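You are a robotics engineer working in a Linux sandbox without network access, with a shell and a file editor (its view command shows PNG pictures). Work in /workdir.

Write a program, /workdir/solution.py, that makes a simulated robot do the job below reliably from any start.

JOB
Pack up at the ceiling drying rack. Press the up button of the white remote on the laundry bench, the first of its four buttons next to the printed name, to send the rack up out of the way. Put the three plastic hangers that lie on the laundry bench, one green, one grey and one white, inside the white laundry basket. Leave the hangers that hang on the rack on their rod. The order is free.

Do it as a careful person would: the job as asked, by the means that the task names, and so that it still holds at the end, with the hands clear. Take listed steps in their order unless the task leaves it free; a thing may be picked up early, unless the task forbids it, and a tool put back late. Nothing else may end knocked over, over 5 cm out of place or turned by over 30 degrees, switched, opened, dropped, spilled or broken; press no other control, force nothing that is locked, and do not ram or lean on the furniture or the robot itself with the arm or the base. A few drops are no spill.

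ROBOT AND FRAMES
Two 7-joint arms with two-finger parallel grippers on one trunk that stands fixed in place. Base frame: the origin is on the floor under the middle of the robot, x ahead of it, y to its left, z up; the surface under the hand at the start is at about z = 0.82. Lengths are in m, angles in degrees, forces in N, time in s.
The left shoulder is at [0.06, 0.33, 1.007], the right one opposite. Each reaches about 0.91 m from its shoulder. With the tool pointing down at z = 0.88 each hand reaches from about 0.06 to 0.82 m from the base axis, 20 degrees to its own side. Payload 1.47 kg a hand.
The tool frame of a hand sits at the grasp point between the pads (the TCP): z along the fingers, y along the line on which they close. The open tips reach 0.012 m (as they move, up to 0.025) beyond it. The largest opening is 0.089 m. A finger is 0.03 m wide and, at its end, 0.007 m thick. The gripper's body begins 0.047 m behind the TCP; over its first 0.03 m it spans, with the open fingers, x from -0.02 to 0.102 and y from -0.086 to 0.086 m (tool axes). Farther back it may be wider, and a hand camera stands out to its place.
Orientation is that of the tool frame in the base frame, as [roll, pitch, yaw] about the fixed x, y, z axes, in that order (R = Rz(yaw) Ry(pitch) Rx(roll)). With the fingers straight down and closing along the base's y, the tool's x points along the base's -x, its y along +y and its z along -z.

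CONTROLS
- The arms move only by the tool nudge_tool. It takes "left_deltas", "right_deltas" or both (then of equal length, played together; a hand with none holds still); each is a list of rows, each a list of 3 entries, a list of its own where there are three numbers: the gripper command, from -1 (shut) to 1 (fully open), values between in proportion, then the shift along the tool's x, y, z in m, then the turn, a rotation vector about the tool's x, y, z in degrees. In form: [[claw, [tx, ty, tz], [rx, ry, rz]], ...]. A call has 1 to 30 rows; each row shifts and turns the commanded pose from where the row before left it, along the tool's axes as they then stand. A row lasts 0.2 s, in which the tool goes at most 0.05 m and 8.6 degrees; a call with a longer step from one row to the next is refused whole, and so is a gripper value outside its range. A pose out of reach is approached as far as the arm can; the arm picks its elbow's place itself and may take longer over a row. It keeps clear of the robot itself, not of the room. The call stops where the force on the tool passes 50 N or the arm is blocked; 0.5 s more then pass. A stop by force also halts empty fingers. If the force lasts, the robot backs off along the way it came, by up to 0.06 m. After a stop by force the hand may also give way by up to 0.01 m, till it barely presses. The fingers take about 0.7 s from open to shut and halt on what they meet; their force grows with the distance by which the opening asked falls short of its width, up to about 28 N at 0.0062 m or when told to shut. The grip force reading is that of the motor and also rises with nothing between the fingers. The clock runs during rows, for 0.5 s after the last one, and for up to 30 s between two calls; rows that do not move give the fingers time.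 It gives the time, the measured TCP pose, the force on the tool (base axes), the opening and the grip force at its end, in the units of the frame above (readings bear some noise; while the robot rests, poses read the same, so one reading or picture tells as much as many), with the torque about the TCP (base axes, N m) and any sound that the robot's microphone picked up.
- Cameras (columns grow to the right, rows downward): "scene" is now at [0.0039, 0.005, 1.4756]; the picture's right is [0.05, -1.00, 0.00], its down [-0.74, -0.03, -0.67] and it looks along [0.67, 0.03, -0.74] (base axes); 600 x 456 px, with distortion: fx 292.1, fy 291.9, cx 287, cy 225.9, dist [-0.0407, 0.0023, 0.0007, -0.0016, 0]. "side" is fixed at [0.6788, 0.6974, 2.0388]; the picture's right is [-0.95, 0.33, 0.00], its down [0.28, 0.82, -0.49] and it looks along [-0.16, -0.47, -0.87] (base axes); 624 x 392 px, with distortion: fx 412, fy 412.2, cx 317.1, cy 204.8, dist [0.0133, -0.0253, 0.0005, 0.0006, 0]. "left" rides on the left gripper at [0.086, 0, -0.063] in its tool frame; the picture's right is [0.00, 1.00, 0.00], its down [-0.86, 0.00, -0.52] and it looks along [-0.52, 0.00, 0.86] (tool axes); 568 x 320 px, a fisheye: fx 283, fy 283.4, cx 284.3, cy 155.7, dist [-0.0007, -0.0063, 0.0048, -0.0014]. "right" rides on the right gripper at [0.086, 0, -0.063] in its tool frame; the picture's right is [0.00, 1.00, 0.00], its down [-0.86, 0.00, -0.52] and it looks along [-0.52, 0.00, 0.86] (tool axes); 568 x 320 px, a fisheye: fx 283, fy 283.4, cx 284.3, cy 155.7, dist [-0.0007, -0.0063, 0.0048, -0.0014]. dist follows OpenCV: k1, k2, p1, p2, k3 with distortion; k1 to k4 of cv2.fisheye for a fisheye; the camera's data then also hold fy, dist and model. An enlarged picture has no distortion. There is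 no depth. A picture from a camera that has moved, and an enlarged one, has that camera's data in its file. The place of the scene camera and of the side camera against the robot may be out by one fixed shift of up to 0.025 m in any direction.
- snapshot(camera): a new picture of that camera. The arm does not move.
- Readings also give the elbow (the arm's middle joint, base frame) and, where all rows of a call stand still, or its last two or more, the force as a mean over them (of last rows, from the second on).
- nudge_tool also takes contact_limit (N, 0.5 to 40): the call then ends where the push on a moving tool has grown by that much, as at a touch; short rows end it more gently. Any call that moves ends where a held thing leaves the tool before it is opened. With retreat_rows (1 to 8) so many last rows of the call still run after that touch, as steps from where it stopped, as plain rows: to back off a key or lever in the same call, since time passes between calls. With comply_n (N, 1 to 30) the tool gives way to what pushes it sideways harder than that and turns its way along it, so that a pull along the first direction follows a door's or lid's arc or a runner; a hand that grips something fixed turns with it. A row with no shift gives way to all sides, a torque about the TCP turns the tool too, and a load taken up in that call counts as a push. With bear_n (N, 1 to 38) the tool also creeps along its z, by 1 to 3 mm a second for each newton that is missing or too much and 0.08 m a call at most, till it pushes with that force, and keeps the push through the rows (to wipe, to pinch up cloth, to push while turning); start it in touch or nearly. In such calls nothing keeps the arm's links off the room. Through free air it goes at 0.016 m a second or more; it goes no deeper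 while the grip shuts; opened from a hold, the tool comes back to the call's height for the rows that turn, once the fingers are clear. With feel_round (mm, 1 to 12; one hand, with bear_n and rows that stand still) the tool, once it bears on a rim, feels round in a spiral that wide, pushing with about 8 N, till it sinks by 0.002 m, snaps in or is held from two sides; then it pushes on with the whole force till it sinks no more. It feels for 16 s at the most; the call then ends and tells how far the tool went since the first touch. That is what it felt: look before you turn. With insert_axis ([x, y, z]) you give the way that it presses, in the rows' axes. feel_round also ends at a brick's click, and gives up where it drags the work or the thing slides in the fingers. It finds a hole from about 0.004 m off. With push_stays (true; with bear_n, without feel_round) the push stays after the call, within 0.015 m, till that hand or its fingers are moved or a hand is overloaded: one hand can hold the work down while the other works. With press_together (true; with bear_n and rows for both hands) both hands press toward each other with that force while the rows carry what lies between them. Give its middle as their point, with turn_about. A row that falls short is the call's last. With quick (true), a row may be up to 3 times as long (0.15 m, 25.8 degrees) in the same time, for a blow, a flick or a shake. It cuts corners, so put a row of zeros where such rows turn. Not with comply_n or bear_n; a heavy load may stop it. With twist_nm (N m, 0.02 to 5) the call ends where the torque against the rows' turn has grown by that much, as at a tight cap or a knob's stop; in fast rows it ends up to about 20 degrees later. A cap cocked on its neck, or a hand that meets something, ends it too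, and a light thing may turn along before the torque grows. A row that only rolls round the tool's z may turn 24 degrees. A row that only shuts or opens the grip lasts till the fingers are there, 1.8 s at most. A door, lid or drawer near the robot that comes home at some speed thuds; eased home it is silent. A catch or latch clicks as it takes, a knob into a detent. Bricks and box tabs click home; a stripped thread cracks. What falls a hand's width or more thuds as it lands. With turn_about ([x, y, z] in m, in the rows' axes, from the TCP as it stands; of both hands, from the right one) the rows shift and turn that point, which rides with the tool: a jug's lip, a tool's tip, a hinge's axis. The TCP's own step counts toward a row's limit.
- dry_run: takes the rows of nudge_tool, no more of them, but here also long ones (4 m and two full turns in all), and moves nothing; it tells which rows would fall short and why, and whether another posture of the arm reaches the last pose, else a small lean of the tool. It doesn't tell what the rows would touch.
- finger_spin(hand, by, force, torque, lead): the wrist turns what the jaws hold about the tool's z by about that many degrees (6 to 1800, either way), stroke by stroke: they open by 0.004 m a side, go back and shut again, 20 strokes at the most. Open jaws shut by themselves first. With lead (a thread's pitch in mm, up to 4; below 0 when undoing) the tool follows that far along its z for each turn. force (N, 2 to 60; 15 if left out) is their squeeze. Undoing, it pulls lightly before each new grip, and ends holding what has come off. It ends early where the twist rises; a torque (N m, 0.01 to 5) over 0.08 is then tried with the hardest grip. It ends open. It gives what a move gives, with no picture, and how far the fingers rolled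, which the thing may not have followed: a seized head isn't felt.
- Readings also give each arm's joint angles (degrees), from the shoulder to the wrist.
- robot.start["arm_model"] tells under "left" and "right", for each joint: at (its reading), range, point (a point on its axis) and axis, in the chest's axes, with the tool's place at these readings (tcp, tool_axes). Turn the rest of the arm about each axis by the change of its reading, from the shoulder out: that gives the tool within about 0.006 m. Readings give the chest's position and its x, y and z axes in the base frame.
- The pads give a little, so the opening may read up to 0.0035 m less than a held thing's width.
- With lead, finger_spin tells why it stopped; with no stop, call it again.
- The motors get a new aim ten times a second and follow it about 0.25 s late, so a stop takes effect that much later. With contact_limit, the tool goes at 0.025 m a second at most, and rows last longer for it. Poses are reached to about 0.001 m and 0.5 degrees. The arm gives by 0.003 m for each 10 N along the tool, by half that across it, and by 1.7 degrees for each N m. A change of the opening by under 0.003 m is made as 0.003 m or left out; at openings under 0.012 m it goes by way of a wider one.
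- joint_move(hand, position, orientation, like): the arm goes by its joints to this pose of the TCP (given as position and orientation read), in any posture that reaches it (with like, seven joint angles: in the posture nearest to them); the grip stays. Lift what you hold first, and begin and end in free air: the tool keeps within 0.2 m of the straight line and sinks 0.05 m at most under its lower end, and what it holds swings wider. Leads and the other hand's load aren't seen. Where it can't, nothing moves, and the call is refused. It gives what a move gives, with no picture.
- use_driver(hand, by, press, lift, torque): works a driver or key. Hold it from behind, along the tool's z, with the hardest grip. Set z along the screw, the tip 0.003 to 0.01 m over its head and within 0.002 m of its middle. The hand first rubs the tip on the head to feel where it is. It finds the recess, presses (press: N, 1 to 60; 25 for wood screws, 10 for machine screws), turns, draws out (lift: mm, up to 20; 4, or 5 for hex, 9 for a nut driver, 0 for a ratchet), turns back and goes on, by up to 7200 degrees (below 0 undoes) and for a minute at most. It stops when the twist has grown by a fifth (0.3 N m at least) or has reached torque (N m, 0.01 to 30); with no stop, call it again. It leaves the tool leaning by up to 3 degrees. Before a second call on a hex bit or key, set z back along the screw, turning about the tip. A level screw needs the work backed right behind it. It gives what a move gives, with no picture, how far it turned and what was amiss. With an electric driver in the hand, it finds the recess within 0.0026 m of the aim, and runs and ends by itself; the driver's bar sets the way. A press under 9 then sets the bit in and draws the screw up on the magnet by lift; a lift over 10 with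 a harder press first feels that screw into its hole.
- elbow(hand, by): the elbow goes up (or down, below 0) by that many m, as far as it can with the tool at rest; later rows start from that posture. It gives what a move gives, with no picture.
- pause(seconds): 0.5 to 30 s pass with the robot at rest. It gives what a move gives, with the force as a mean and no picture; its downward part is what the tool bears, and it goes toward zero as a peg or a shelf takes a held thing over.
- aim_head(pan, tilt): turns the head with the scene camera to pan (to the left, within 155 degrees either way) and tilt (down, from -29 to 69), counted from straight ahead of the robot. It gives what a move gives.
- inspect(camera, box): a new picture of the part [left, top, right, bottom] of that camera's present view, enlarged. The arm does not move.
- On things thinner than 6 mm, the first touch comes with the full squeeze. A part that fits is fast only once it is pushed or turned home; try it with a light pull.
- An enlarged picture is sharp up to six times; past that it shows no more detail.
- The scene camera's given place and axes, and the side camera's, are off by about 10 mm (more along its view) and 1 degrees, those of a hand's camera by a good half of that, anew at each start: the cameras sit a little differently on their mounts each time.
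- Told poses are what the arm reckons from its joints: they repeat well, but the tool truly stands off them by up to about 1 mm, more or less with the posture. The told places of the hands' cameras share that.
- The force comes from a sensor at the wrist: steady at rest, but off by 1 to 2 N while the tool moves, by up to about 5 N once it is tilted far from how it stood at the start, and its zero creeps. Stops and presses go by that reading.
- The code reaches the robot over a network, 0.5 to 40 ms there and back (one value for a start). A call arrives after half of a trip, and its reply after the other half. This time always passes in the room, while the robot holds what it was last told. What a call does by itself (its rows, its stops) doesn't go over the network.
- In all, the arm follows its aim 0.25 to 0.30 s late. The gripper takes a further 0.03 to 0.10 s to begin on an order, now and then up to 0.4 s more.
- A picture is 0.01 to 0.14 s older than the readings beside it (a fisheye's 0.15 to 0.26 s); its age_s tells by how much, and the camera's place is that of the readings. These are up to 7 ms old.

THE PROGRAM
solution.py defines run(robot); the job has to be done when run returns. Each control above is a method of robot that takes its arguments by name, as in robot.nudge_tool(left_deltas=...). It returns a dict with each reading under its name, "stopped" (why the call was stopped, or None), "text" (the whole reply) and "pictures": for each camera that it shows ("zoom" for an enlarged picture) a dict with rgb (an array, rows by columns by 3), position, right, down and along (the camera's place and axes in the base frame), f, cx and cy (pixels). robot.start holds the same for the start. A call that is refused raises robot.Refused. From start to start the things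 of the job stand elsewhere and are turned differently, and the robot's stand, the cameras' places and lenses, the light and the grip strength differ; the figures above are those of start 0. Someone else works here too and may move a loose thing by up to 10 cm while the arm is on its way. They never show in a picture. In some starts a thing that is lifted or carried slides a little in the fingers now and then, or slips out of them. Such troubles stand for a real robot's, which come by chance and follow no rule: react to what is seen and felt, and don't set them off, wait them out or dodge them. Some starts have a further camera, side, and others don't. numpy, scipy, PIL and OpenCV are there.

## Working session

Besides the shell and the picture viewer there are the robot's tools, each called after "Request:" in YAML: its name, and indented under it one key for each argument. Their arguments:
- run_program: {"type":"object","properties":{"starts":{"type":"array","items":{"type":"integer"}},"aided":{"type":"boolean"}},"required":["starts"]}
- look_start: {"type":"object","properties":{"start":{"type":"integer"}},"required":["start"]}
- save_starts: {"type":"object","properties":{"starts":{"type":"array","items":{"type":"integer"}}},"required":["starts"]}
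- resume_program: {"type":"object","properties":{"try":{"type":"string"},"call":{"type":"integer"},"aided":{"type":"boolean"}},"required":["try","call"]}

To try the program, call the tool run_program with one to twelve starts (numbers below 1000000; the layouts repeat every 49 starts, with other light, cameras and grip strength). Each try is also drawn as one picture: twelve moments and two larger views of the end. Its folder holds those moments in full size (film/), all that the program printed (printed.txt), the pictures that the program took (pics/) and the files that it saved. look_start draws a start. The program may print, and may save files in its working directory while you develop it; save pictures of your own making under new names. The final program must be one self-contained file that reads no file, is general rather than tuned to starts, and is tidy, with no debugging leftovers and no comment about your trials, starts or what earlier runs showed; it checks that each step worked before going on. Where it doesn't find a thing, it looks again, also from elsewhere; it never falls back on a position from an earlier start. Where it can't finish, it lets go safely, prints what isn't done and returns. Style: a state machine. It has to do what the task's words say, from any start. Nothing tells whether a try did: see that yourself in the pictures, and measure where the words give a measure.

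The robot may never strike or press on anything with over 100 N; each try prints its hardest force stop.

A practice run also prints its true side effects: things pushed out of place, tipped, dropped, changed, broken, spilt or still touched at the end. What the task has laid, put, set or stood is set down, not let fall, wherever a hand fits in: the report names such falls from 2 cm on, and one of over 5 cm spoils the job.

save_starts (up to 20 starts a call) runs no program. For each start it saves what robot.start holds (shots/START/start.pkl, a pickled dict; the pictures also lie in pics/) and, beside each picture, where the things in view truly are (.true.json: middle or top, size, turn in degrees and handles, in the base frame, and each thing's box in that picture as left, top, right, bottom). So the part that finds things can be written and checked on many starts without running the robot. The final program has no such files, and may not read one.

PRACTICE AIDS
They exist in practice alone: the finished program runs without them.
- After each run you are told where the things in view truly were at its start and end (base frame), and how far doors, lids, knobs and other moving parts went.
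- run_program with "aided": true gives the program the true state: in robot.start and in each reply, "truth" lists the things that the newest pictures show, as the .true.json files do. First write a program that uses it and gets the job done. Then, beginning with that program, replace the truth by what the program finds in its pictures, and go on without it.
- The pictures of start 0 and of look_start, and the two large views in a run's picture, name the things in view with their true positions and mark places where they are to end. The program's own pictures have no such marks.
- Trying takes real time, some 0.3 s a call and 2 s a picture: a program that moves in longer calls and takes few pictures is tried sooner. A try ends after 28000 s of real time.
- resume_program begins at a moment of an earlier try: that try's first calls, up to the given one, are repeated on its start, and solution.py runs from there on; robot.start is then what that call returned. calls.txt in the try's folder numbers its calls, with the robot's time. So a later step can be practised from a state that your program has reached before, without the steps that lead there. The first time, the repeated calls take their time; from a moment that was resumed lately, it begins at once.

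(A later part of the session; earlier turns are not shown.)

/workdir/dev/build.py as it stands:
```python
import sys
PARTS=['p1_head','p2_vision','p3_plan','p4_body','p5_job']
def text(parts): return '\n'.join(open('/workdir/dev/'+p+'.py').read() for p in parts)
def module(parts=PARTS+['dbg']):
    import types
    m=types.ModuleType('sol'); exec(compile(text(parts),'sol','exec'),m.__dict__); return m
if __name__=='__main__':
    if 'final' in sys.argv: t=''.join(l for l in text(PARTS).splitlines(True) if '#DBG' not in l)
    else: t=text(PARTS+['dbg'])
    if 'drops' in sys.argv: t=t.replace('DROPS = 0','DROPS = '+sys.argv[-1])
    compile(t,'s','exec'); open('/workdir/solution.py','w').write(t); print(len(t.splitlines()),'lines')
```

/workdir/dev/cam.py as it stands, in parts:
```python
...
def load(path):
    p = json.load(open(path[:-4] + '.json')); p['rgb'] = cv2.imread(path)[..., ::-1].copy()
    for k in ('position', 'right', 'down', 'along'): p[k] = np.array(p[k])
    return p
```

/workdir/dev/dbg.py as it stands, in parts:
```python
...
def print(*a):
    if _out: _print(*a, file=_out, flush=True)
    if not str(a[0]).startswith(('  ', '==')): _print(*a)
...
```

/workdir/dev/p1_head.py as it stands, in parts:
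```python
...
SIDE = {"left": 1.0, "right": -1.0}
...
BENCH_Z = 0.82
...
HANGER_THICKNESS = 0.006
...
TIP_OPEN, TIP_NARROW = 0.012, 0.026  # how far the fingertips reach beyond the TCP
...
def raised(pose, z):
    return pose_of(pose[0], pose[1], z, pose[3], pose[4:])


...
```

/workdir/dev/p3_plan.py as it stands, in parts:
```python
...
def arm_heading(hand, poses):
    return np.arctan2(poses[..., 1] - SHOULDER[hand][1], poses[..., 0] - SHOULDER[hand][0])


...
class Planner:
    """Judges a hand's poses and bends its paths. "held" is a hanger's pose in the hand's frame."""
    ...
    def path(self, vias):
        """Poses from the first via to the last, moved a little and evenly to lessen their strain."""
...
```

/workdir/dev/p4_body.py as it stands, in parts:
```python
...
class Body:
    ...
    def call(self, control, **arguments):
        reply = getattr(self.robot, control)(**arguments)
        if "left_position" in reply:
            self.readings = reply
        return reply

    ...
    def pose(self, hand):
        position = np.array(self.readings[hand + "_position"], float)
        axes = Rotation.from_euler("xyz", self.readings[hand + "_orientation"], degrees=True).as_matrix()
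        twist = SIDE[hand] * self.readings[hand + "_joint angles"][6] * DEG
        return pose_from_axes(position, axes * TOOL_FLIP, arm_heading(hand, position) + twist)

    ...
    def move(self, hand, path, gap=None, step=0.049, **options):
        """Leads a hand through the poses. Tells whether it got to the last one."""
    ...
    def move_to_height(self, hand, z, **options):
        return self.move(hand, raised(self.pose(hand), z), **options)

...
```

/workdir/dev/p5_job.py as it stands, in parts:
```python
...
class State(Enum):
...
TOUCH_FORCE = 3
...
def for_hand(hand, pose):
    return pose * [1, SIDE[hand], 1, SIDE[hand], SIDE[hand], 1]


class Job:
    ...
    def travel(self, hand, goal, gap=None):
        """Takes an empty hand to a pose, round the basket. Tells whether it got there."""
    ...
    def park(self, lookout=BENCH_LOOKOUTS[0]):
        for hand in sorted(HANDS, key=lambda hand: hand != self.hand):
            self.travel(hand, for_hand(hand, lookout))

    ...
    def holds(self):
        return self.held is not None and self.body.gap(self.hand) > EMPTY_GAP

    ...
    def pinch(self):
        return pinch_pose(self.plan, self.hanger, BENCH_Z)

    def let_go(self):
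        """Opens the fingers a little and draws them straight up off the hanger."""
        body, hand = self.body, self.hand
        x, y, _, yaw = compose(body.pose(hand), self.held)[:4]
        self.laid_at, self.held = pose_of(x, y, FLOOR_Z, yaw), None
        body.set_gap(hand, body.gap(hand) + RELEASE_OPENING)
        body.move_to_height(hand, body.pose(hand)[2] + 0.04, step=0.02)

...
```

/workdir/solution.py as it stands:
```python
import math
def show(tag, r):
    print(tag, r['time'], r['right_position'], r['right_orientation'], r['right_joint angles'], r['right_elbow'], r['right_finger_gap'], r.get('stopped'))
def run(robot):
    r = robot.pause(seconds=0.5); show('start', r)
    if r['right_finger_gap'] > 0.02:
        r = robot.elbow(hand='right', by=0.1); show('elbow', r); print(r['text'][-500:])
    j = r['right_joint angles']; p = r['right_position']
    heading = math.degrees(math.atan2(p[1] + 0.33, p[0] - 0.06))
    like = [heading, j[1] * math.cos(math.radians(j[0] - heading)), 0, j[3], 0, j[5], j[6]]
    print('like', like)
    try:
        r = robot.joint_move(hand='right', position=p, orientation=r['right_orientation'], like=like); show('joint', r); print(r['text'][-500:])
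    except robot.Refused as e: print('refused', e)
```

Request:
resume_program:
  try: "028_start228905"
  call: 99

```text
start 228905: the program ran to its end; ended at 186 s after 2 calls; force stops 0; side effects: stored hanger is still touched; picture: runs/030_start228905/film.png
truly, at the start (base frame, m): plastic hanger middle [0.518, -0.37, 0.823], turned -87.0 degrees; laundry basket middle [0.558, 0.063, 0.955], turned 3.0 degrees; plastic hanger middle [0.748, -0.348, 0.823], turned -87.0 degrees; plastic hanger middle [0.503, 0.49, 0.823], turned -87.0 degrees
truly, at the end (base frame, m): rack up button middle [0.714, 0.379, 0.836], slid to -0.0 (shut 0.0, open 0.002); plastic hanger middle [0.577, 0.044, 0.834], turned -177.0 degrees; laundry basket middle [0.558, 0.063, 0.955], turned 3.0 degrees; plastic hanger middle [0.592, -0.044, 1.16], turned -176.0 degrees; plastic hanger middle [0.558, 0.081, 0.827], turned -2.0 degrees; rack light button middle [0.639, 0.375, 0.836], slid to -0.0 (shut 0.0, open 0.002); rack down button middle [0.664, 0.376, 0.836], slid to -0.0 (shut 0.0, open 0.002); rack stop button middle [0.689, 0.378, 0.836], slid to -0.0 (shut 0.0, open 0.002); drying rack remote middle [0.68, 0.369, 0.827], turned -87.0 degrees
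truly, parts that move: rack up button slides from 0 (shut) to 2 (open) mm: -0 at the start, -0 to -0 on the way, -0 at the end; rack light button slides from 0 (shut) to 2 (open) mm: -0 at the start, -0 to -0 on the way, -0 at the end; rack down button slides from 0 (shut) to 2 (open) mm: -0 at the start, -0 to -0 on the way, -0 at the end; rack stop button slides from 0 (shut) to 2 (open) mm: -0 at the start, -0 to -0 on the way, -0 at the end; peg jaw turns from 0 (shut) to 16 (open) degrees: -0 at the start, -0 to -0 on the way, -0 at the end; peg jaw turns from 0 (shut) to 16 (open) degrees: -0 at the start, -0 to -0 on the way, -0 at the end; peg jaw turns from 0 (shut) to 16 (open) degrees: -0 at the start, -0 to -0 on the way, -0 at the end; peg jaw turns from 0 (shut) to 16 (open) degrees: -0 at the start, -0 to -0 on the way, -0 at the end
start 186.0 [0.5015, -0.0229, 1.1794] [179.1, -1.8, -11.6] [175.2, -41.5, -90.1, 53.1, -50.1, 116.8, 69.4] [0.258, -0.2939, 1.2258] 0.014 None
like [34.82182743811831, 31.96621966624878, 0, 53.1, 0, 116.8, 69.4]
refused it found no way there; nothing moved
```

```bash
cd /workdir/dev && grep -n "" p5_job.py | sed -n '1,66p;84,100p;143,153p;306,408p'; grep -n "" p4_body.py | sed -n '1,62p'; head -20 p1_head.py
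```

```text
1:
2:# ---------------------------------------------------------------- the job
3:
4:class State(Enum):
5:    RAISE_HANDS = auto()
6:    FIND_BASKET = auto()
7:    CLEAR_VIEW = auto()
8:    FIND_REMOTE = auto()
9:    AIM_AT_BUTTON = auto()
10:    PRESS_BUTTON = auto()
11:    WATCH_RACK = auto()
12:    FIND_HANGER = auto()
13:    AIM_AT_HANGER = auto()
14:    GRASP = auto()
15:    LIFT = auto()
16:    CARRY = auto()
17:    SET_DOWN = auto()
18:    RELEASE = auto()
19:    RECOVER = auto()
20:    LOOK_INTO_BASKET = auto()
21:    WITHDRAW = auto()
22:    REPORT = auto()
23:
24:
25:# Poses of the left hand; the right hand's are their mirror images.
26:BASKET_LOOKOUTS = [pose_of(0.30, 0.17, 1.28, -180 * DEG), pose_of(0.38, 0.24, 1.30, -140 * DEG),
27:                   pose_of(0.42, 0.15, 1.24, -180 * DEG)]
28:BENCH_LOOKOUTS = [pose_of(0.45, 0.47, 1.17, 90 * DEG, (15 * DEG, 0)),
29:                  pose_of(0.58, 0.50, 1.12, 90 * DEG, (15 * DEG, 0)),
30:                  pose_of(0.30, 0.28, 1.20, 90 * DEG, (10 * DEG, 0))]
31:BENCH_GAZE, RACK_GAZE = {"pan": 0, "tilt": 48}, {"pan": 0, "tilt": -10}
32:RACK_UP_ELEVATION = 25 * DEG
33:PRESS_FORCES = (10, 22, 36)
34:TOUCH_FORCE = 3
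35:EMPTY_GAP, RELEASE_OPENING = 0.002, 0.012
36:MOST_MISSES = 6  # at one hanger
37:
38:# How often a state may be entered, and where the job goes on once that is used up.
39:LIMITS = {State.FIND_BASKET: (len(BASKET_LOOKOUTS), State.CLEAR_VIEW),
40:          State.FIND_REMOTE: (5, State.FIND_HANGER),
41:          State.AIM_AT_BUTTON: (12, State.FIND_HANGER),
42:          State.FIND_HANGER: (25, State.WITHDRAW),
43:          State.AIM_AT_HANGER: (40, State.WITHDRAW),
44:          State.WITHDRAW: (1, State.REPORT)}
45:
46:
47:def for_hand(hand, pose):
48:    return pose * [1, SIDE[hand], 1, SIDE[hand], SIDE[hand], 1]
49:
50:
51:class Job:
52:    """Each state is a method that does its step, checks it and returns the next state."""
53:
54:    def __init__(self, robot):
55:        self.body = Body(robot)
56:        self.visits = Counter()
57:        self.hand = "left"
58:        self.basket, self.scene_corrected = NO_BASKET, False
59:        self.remote, self.rack_is_up = None, False
60:        self.hanger, self.other_hangers, self.bench_searched = None, [], False
61:        self.plan, self.held, self.set_down_tries = None, None, 0
62:        self.misses = []  # the hand's poses at which a pinch came to nothing
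63:        self.laid_at = None  # where the hanger should lie, level, once let go; None if it slipped out
64:        self.packed = 0
65:
66:    def run(self):
84:
85:    def travel(self, hand, goal, gap=None):
86:        """Takes an empty hand to a pose, round the basket. Tells whether it got there."""
87:        start = self.body.pose(hand)
88:        if np.abs(goal - start).max() < 0.01 and gap is None:
89:            return True
90:        vias = [start, goal]
91:        planner = Planner(hand, self.basket, max(self.body.gap(hand), gap or 0))
92:        if planner.worst(np.linspace(start, goal, 20)) < min(planner.worst(vias), 0.02) - 0.005:
93:            vias = [start, raised(start, max(start[2], CARRY_Z)), raised(goal, max(goal[2], CARRY_Z)), goal]
94:        return self.body.move(hand, planner.path(vias), gap)
95:
96:    def park(self, lookout=BENCH_LOOKOUTS[0]):
97:        for hand in sorted(HANDS, key=lambda hand: hand != self.hand):
98:            self.travel(hand, for_hand(hand, lookout))
99:
100:    def hover(self, hand, pose, height, gap):
143:
144:    def pinch(self):
145:        return pinch_pose(self.plan, self.hanger, BENCH_Z)
146:
147:    def let_go(self):
148:        """Opens the fingers a little and draws them straight up off the hanger."""
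149:        body, hand = self.body, self.hand
150:        x, y, _, yaw = compose(body.pose(hand), self.held)[:4]
151:        self.laid_at, self.held = pose_of(x, y, FLOOR_Z, yaw), None
152:        body.set_gap(hand, body.gap(hand) + RELEASE_OPENING)
153:        body.move_to_height(hand, body.pose(hand)[2] + 0.04, step=0.02)
306:            self.held = None
307:        self.misses.append(pinch)
308:        body.move_to_height(hand, pinch[2] + 0.05, step=0.02)
309:        return State.FIND_HANGER
310:
311:    def lift(self):
312:        """Draws the hanger just off the basket's wall, over what lies near, and out from under the rim."""
313:        body, hand = self.body, self.hand
314:        start, shift = body.pose(hand), way_out(self.basket, self.hanger)
315:        to_wall = basket_wall_distance(self.basket, to_room(self.hanger, HANGER_POINTS))[0].min()
316:        free, out = start + pose_of(*unit(shift) * max(0.015 - to_wall, 0)), start + pose_of(*shift)
317:        vias = [raised(pose, start[2] + height) for pose, height in ((free, 0.001), (free, 0.035), (out, 0.07))]
318:        body.move(hand, vias, step=0.015)
319:        if not self.holds():
320:            self.misses.append(start)
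321:            return State.RECOVER
322:        path = self.path_to_bed()
323:        body.move(hand, path[:high_part(path)[0] + 1])
324:        return State.CARRY if self.holds() else State.RECOVER
325:
326:    def carry(self):
327:        self.follow_basket()
328:        self.follow_held()
329:        if self.holds():
330:            path = self.path_to_bed()
331:            print("   room %.3f" % Planner(self.hand, self.basket, GRASP_GAP, self.held).worst(path[:-1]), path[-1, 4:] / DEG)  #DBG
332:            self.body.move(self.hand, path[:high_part(path)[-1] + 1])
333:        return State.SET_DOWN if self.holds() else State.RECOVER
334:
335:    def set_down(self):
336:        """Lowers the hanger till it bears on the floor or on the hangers that lie there."""
337:        body, hand = self.body, self.hand
338:        self.set_down_tries += 1
339:        self.follow_basket()
340:        self.follow_held()
341:        path = self.path_to_bed()
342:        print("   room %.3f" % Planner(self.hand, self.basket, GRASP_GAP, self.held).worst(path[:-1]), path[-1, 4:] / DEG)  #DBG
343:        if self.holds():
344:            body.move(hand, path[:-1])
345:            print("   low", body.gap(hand), T.held(body.pose(hand)))  #DBG
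346:        if self.holds():
347:            body.move_to_height(hand, path[-1, 2] - 0.01, step=0.004, contact_limit=TOUCH_FORCE)
348:        print("   down %.4f" % (body.pose(hand)[2] - path[-1, 2]), body.gap(hand), T.held(body.pose(hand)))  #DBG
349:        if not self.holds():
350:            return State.RECOVER
351:        too_high = body.pose(hand)[2] - path[-1, 2] > HANGER_THICKNESS * self.packed + 0.02
352:        return State.SET_DOWN if too_high and self.set_down_tries < 3 else State.RELEASE
353:
354:    def release(self):
355:        self.let_go()
356:        return State.LOOK_INTO_BASKET
357:
358:    def recover(self):
359:        """The fingers stay shut till they are high, or they might take the hanger up from within."""
360:        pose = self.body.pose(self.hand)
361:        print("   LOST", pose, T.all())  #DBG
362:        aside, height = basket_wall_distance(self.basket, compose(pose, self.held)[:3])
363:        self.laid_at, self.held = None, None
364:        self.body.move_to_height(self.hand, max(pose[2], min(pose[2] + 0.05, CARRY_Z)))
365:        may_be_inside = aside < (0.1 if height > BASKET_HEIGHT else 0)
366:        return State.LOOK_INTO_BASKET if may_be_inside else State.FIND_HANGER
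367:
368:    def look_into_basket(self):
369:        """Counts the hanger if it is seen where it was laid or, after a slip, anywhere on the floor."""
370:        over = pinch_pose(self.plan, bed_pose(self.basket, self.plan.bed), FLOOR_Z)
371:        self.hover(self.hand, over, CARRY_Z - over[2], None)
372:        self.follow_basket()
373:        yaws = np.r_[yaws_about(self.basket[3], 24), yaws_about(self.basket[3] + math.pi, 24)]
374:        for camera in (self.hand, "scene"):
375:            view = only_basket_floor(self.body.view(camera), self.basket)
376:            found = find_hangers(view, around(self.basket, 0.08), FLOOR_Z, yaws)
377:            print("   inside", T.pop(), [(pose[:4], T.hanger(pose)) for pose in found], T.all())  #DBG
378:            if any(self.laid_at is None or offset(HANGER_POINTS, hanger, self.laid_at) < 0.07 for hanger in found):
379:                self.packed += 1
380:                break
381:        return State.FIND_HANGER
382:
383:    # ------------------------------------------------------------ states: the end
384:
385:    def withdraw(self):
386:        """Sets down what a hand still holds, and parks the hands."""
387:        if self.holds():
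388:            self.body.move_to_height(self.hand, BENCH_Z + TIP_NARROW, step=0.004, contact_limit=TOUCH_FORCE)
389:            self.let_go()
390:        self.park()
391:        return State.REPORT
392:
393:    def report(self):
394:        undone = []
395:        if not self.rack_is_up:
396:            undone.append("the rack was not seen to go up" if self.remote is not None else "the remote was not found")
397:        if self.basket is NO_BASKET:
398:            undone.append("no upright basket was found, so the hangers still lie on the bench")
399:        elif self.packed < HANGER_COUNT:
400:            undone.append(f"only {self.packed} of {HANGER_COUNT} hangers were seen to lie in the basket")
401:        print("Not done: " + "; ".join(undone) + "." if undone else "The rack is up and the hangers lie in the basket.")
402:
403:
404:def run(robot):
405:    robot = T.wrap(robot)  #DBG
406:    T.guard(Job(robot)); return  #DBG
407:    Job(robot).run()
1:
2:# ---------------------------------------------------------------- the robot
3:
4:class Body:
5:    """The robot, its newest readings and the corrections to its cameras' places."""
6:
7:    def __init__(self, robot):
8:        self.robot, self.readings = robot, robot.start
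9:        self.asked_gaps = {hand: FULL_GAP for hand in HANDS}
10:        self.corrections = {camera: pose_of(0, 0, 0) for camera in (*HANDS, "scene")}  # a hand's in its frame
11:        self.finger_scores = {hand: 0.0 for hand in HANDS}
12:
13:    def call(self, control, **arguments):
14:        reply = getattr(self.robot, control)(**arguments)
15:        if "left_position" in reply:
16:            self.readings = reply
17:        return reply
18:
19:    def gap(self, hand):
20:        return self.readings[hand + "_finger_gap"]
21:
22:    def pose(self, hand):
23:        position = np.array(self.readings[hand + "_position"], float)
24:        axes = Rotation.from_euler("xyz", self.readings[hand + "_orientation"], degrees=True).as_matrix()
25:        twist = SIDE[hand] * self.readings[hand + "_joint angles"][6] * DEG
26:        return pose_from_axes(position, axes * TOOL_FLIP, arm_heading(hand, position) + twist)
27:
28:    def claw(self, hand):
29:        return 2 * self.asked_gaps[hand] / FULL_GAP - 1
30:
31:    def row(self, hand, start, end):
32:        axes = axes_of(start) * TOOL_FLIP
33:        turn = Rotation.from_matrix(axes.T @ (axes_of(end) * TOOL_FLIP)).as_rotvec(degrees=True)
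34:        return [self.claw(hand), ((end[:3] - start[:3]) @ axes).tolist(), turn.tolist()]
35:
36:    def move(self, hand, path, gap=None, step=0.049, **options):
37:        """Leads a hand through the poses. Tells whether it got to the last one."""
38:        if gap is not None:
39:            self.asked_gaps[hand] = min(gap, FULL_GAP)
40:        poses = [self.pose(hand)]
41:        for pose in np.atleast_2d(path):
42:            change = pose - poses[-1]
43:            count = max(np.linalg.norm(change[:3]) / step, np.linalg.norm(change[3:]) / (8.4 * DEG), 1)
44:            poses += list(np.linspace(poses[-1], pose, math.ceil(count) + 1)[1:])
45:        poses.append(poses[-1])
46:        rows = [self.row(hand, start, end) for start, end in zip(poses, poses[1:])]
47:        for first in range(0, len(rows), 30):
48:            reply = self.call("nudge_tool", **{hand + "_deltas": rows[first:first + 30]}, **options)
49:            aim = poses[min(first + 30, len(rows))]
50:            if reply["stopped"] or np.linalg.norm(self.pose(hand)[:3] - aim[:3]) > 0.008:
51:                "as was asked" in str(reply["stopped"]) or print("   move ended", hand, str(reply["stopped"])[:62], self.pose(hand), aim, reply["text"][-300:] if not reply["stopped"] else "")  #DBG
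52:                return False
53:        return True
54:
55:    def move_to_height(self, hand, z, **options):
56:        return self.move(hand, raised(self.pose(hand), z), **options)
57:
58:    def set_gap(self, hand, gap):
59:        self.asked_gaps[hand] = min(gap, FULL_GAP)
60:        self.call("nudge_tool", **{hand + "_deltas": [[self.claw(hand), [0, 0, 0], [0, 0, 0]]] * 3})
61:
62:    def raw_view(self, camera):
"""Pack up at the ceiling drying rack.

A state machine presses the remote's up button, watches the rack rise, and then lays the three
hangers from the bench on the floor of the laundry basket. Things are found by fitting their
outlines to the edges in the cameras' pictures; the arms' paths are bent round the basket.

Lengths are in metres and angles in radians. A pose is [x, y, z, yaw, lean_x, lean_y]: a turn
about the vertical, followed by a small turn about a level axis given as a rotation vector.
"""
import copy
import itertools
import math
from collections import Counter, namedtuple
from enum import Enum, auto

import cv2
import numpy as np
from scipy.optimize import minimize
from scipy.spatial.transform import Rotation
```

```bash
cd /workdir/dev && python - <<'E'
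def sub(f, old, new):
    t=open(f).read(); assert t.count(old)==1,(f,old); open(f,'w').write(t.replace(old,new))
sub('p1_head.py','import copy\n','import contextlib\nimport copy\n')
sub('p4_body.py','''class Body:
''','''MOST_WINDING = 30  # degrees of the shoulder's first joint against the arm's heading


class Body:
''')
sub('p4_body.py','''    def set_gap(self, hand, gap):
''','''    def unwind(self, hand):
        """Turns back a shoulder that has wound toward its stop. The hand keeps its pose, in free air."""
        joints = self.readings[hand + "_joint angles"]
        heading = -SIDE[hand] * math.degrees(arm_heading(hand, self.pose(hand)))
        if abs(joints[0] - heading) > MOST_WINDING:
            with contextlib.suppress(self.robot.Refused):
                self.call("joint_move", hand=hand, like=[heading, joints[1], 0, joints[3], 0, *joints[5:]],
                          position=self.readings[hand + "_position"], orientation=self.readings[hand + "_orientation"])
            print("   UNWIND", hand, joints, self.readings[hand + "_joint angles"])  #DBG

    def set_gap(self, hand, gap):
''')
f='p5_job.py'
sub(f,'    RELEASE = auto()\n','    RELEASE = auto()\n    PUT_BACK = auto()\n')
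sub(f,'MOST_MISSES = 6  # at one hanger\n','MOST_MISSES, MOST_SET_DOWNS = 6, 3  # at one hanger, and with one pinch\n')
sub(f,'''        self.misses = []  #''','''        self.way_up = []  # the hand's poses as it took the held hanger off the bench
        self.misses = []  #''')
sub(f,'''            self.travel(hand, for_hand(hand, lookout))

''','''            if self.travel(hand, for_hand(hand, lookout)):
                if LATE and not self.visits[State.PUT_BACK]: continue  #DBG
                self.body.unwind(hand)

''')
sub(f,'''        body.move_to_height(hand, body.pose(hand)[2] + 0.04, step=0.02)
''','''        body.move_to_height(hand, body.pose(hand)[2] + 0.04, step=0.02)

    def lay_back(self):
        """Sets the held hanger down on the bench where it lay."""
        body, hand = self.body, self.hand
        start, (low, free, out) = body.pose(hand), self.way_up
        vias = [start, raised(start, max(start[2], CARRY_Z)), raised(out, CARRY_Z), out]
        if body.move(hand, Planner(hand, self.basket, GRASP_GAP, self.held).path(vias)):
            body.move(hand, free, step=0.015)
        body.move_to_height(hand, low[2] - 0.01, step=0.004, contact_limit=TOUCH_FORCE)
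        self.let_go()
''')
sub(f,'''        vias = [raised(pose, start[2] + height) for pose, height in ((free, 0.001), (free, 0.035), (out, 0.07))]
        body.move(hand, vias, step=0.015)
''','''        self.way_up = [raised(pose, start[2] + height) for pose, height in ((free, 0.001), (free, 0.035), (out, 0.07))]
        body.move(hand, self.way_up, step=0.015)
''')
sub(f,'''        if self.holds():
            body.move_to_height(hand, path[-1, 2] - 0.01,''','''        over_bed = np.linalg.norm(body.pose(hand)[:2] - path[-1, :2]) < 0.025
        if self.holds() and over_bed:
            body.move_to_height(hand, path[-1, 2] - 0.01,''')
sub(f,'''        too_high = body.pose(hand)[2] - path[-1, 2] > HANGER_THICKNESS * self.packed + 0.02
        return State.SET_DOWN if too_high and self.set_down_tries < 3 else State.RELEASE
''','''        height = body.pose(hand)[2] - path[-1, 2] - HANGER_THICKNESS * self.packed
        if self.set_down_tries < MOST_SET_DOWNS:
            return State.RELEASE if height < 0.02 else State.SET_DOWN
        return State.RELEASE if height < 0.04 else State.PUT_BACK
''')
sub(f,'''    def recover(self):
''','''    def put_back(self):
        """A hanger that can't be got down into the basket is taken anew from the bench."""
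        self.misses.append(self.pinch())
        self.lay_back()
        return State.FIND_HANGER

    def recover(self):
''')
sub(f,'''            self.body.move_to_height(self.hand, BENCH_Z + TIP_NARROW, step=0.004, contact_limit=TOUCH_FORCE)
            self.let_go()
        self.park()''','''            self.lay_back()
        self.park()''')
sub('dbg.py','DROPS = 0\n','DROPS = 0\nLATE = 0\n')
sub('build.py',"    compile(t,'s'","    if 'late' in sys.argv: t=t.replace('LATE = 0','LATE = 1')\n    compile(t,'s'")
E
python build.py late
```

```text
1311 lines
```

Request:
run_program:
  starts: [228905]
  aided: true

```text
start 228905: the program ran to its end; ended at 268 s after 150 calls; force stops 0; side effects: none; picture: runs/031_start228905/film.png
truly, at the start (base frame, m): plastic hanger middle [0.518, -0.37, 0.823], turned -87.0 degrees; laundry basket middle [0.558, 0.063, 0.955], turned 3.0 degrees; plastic hanger middle [0.748, -0.348, 0.823], turned -87.0 degrees; plastic hanger middle [0.503, 0.49, 0.823], turned -87.0 degrees
truly, at the end (base frame, m): rack up button middle [0.714, 0.38, 0.836], slid to -0.0 (shut 0.0, open 0.002); plastic hanger middle [0.577, 0.045, 0.833], turned -177.0 degrees; laundry basket middle [0.558, 0.063, 0.955], turned 3.0 degrees; plastic hanger middle [0.562, 0.076, 0.84], turned 4.0 degrees; plastic hanger middle [0.562, 0.077, 0.827], turned -1.0 degrees; rack light button middle [0.639, 0.376, 0.836], slid to -0.0 (shut 0.0, open 0.002); rack down button middle [0.664, 0.377, 0.836], slid to -0.0 (shut 0.0, open 0.002); rack stop button middle [0.689, 0.378, 0.836], slid to -0.0 (shut 0.0, open 0.002); drying rack remote middle [0.681, 0.37, 0.827], turned -87.0 degrees
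truly, parts that move: rack up button slides from 0 (shut) to 2 (open) mm: -0 at the start, -0 to 1.5 on the way, -0 at the end; rack stop button slides from 0 (shut) to 2 (open) mm: -0 at the start, -0 to -0 on the way, -0 at the end; rack down button slides from 0 (shut) to 2 (open) mm: -0 at the start, -0 to -0 on the way, -0 at the end; rack light button slides from 0 (shut) to 2 (open) mm: -0 at the start, -0 to -0 on the way, -0 at the end; fan swing button slides from 0 (shut) to 2 (open) mm: -0 at the start, -0 to -0 on the way, -0 at the end; fan speed button slides from 0 (shut) to 2 (open) mm: -0 at the start, -0 to -0 on the way, -0 at the end; fan remote power button slides from 0 (shut) to 2 (open) mm: -0 at the start, -0 to -0 on the way, -0 at the end; peg jaw turns from 0 (shut) to 16 (open) degrees: -0 at the start, -0 to -0 on the way, -0 at the end
The rack is up and the hangers lie in the basket.
```

```bash
cd /workdir/runs && d=$(ls -d 03*_start228905 | tail -1); echo $d; awk '/^== 17[0-9]/{f=1} f' $d/dbg.txt | grep -vE "^(chest|head|right joints)" | cut -c1-230
```

```text
031_start228905
== 176.1 LIFT right
== 181.2 CARRY right
   held [ 0.085  0.    -0.034  3.4    0.076  0.03 ] 0.57 0.014 true [ 0.098 -0.003 -0.022] yaw -165 tilt 82 span 0.039
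   room 0.013 [-4.141 -0.718]
   move ended right None [ 0.499 -0.023  1.18  -0.215 -0.024 -0.027] [ 0.464  0.059  1.162 -0.207 -0.025 -0.035] he arm can: row 22 (row 22: joint 1 at its end (1 is at the shoulder); short by 0.025 m and 0.0 degrees)
== 186.7 SET_DOWN right
   held [ 0.092  0.007 -0.033  3.452  0.043  0.039] 0.48 0.014 true [ 0.098 -0.002 -0.022] yaw -165 tilt 89 span 0.022
   room 0.015 [-2.379 -1.205]
   move ended right None [ 0.498 -0.022  1.181 -0.224 -0.024 -0.027] [ 0.468  0.067  0.899 -0.26  -0.042 -0.021]  the arm can: row 2 (row 2: joint 1 at its end (1 is at the shoulder); short by 0.025 m and 1.0 degrees)
   low 0.014 true [ 0.098 -0.002 -0.022] yaw -165 tilt 89 span 0.022
   down 0.3241 0.014 true [ 0.098 -0.002 -0.022] yaw -165 tilt 89 span 0.022
== 188.2 SET_DOWN right
   held [ 0.093  0.01  -0.039  3.474  0.06   0.074] 0.49 0.014 true [ 0.098 -0.002 -0.022] yaw -165 tilt 89 span 0.022
   room 0.015 [-3.125 -2.2  ]
   move ended right None [ 0.496 -0.02   1.182 -0.224 -0.024 -0.027] [ 0.465  0.067  0.904 -0.282 -0.055 -0.038]  the arm can: row 2 (row 2: joint 1 at its end (1 is at the shoulder); short by 0.024 m and 2.0 degrees)
   low 0.014 true [ 0.098 -0.002 -0.022] yaw -165 tilt 89 span 0.022
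   down 0.3225 0.014 true [ 0.098 -0.002 -0.022] yaw -165 tilt 89 span 0.022
== 189.6 SET_DOWN right
   held [ 0.093  0.011 -0.042  3.483  0.091  0.088] 0.50 0.014 true [ 0.098 -0.002 -0.022] yaw -165 tilt 89 span 0.022
   room 0.015 [-5.154 -2.665]
   move ended right None [ 0.495 -0.018  1.182 -0.232 -0.024 -0.034] [ 0.465  0.069  0.905 -0.291 -0.09  -0.047]  the arm can: row 2 (row 2: joint 1 at its end (1 is at the shoulder); short by 0.022 m and 3.0 degrees)
   low 0.014 true [ 0.098 -0.003 -0.022] yaw -165 tilt 89 span 0.024
   down 0.3211 0.014 true [ 0.098 -0.003 -0.022] yaw -165 tilt 89 span 0.024
== 191.0 PUT_BACK right
== 204.2 FIND_HANGER right
   UNWIND right [71.2, -32.4, -54.8, 96.0, -41.6, 106.0, 101.1] [0.7, -13.1, -9.8, 98.8, -16.8, 91.8, 80.3]
   hangers [] []
   hangers [0.77, 0.0, 0.0, -0.0] [(array([ 0.751, -0.354,  0.828,  4.724]), 'err [ 2. -5.  5.] -1.3')]
== 212.4 AIM_AT_HANGER right
   site [-0.094 -0.027] 0 [0.73, 0.0, 0.0] [(array([ 0.749, -0.354,  0.83 ,  4.725,  0.016, -0.077]), 'err [-0. -5.  7.] -1.3')]
== 218.4 GRASP right
   touch 0.8443
   gap 0.014 true [ 0.094  0.002 -0.022] yaw -15 tilt 90 span 0.006
   held [ 0.089 -0.    -0.027  6.001 -0.016  0.013] 0.61 0.014 true [ 0.094  0.002 -0.022] yaw -15 tilt 90 span 0.006
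== 226.6 LIFT right
== 231.9 CARRY right
   held [ 0.089 -0.    -0.027  5.994  0.031  0.02 ] 0.48 0.014 true [ 0.093  0.002 -0.022] yaw -16 tilt 83 span 0.033
   room 0.014 [-1.036 -1.325]
== 237.5 SET_DOWN right
   held [ 0.09  -0.001 -0.026  5.994 -0.01   0.009] 0.42 0.014 true [ 0.095  0.002 -0.022] yaw -15 tilt 90 span 0.019
   room 0.014 [0. 0.]
   low 0.014 true [ 0.094  0.003 -0.021] yaw -15 tilt 90 span 0.009
   down 0.0096 0.014 true [ 0.094  0.003 -0.022] yaw -15 tilt 90 span 0.009
== 243.4 RELEASE right
== 246.6 LOOK_INTO_BASKET right
   inside [0.42, 0.36, 0.0, 0.24, 0.0, 0.0] [(array([0.576, 0.049, 0.827, 3.189]), 'err [-1.  4. -6.] -0.3'), (array([0.56 , 0.077, 0.827, 0.056]), 'err [-2. -0.  0.] 4.2'), (array([ 0.566,  0.078,  0.827, -0.048]), 'err [4. 1. 0.
== 249.2 FIND_HANGER right
   hangers [] []
   hangers [] []
   hangers [] []
== 255.2 WATCH_RACK right
   rod 30.6 30.6
== 267.5 WITHDRAW right
== 267.5 REPORT right
The rack is up and the hangers lie in the basket.
```

```bash
cd /workdir/dev && python build.py && cat > summ.py <<'E'
import pickle,numpy as np,glob,re,sys
for d in sorted(glob.glob('/workdir/runs/%s_*'%sys.argv[1])):
    try: log=pickle.load(open(d+'/log.pkl','rb'))
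    except FileNotFoundError: print(d,'no log'); continue
    out=[]
    for h in('left','right'):
        J=np.array([e[2][h+'_joint angles'] for e in log[18:] if h+'_joint angles' in e[2]])
        out.append('%s j1 %4d..%4d j3 %4d..%4d'%(h[0],*np.c_[J.min(0),J.max(0)][[0,2]].ravel()))
    t=open(d+'/dbg.txt').read()
    print(d.split('/')[-1],len(log)-1,' | '.join(out),'down',re.findall(r'down (\S+)',t))
    for l in t.split('\n'):
        if re.search('UNWIND|move ended|thud|LOST|MOVED|PUT_BACK|Not done|refused',l): print('     ',l[:240])
E
```

```text
1311 lines
```

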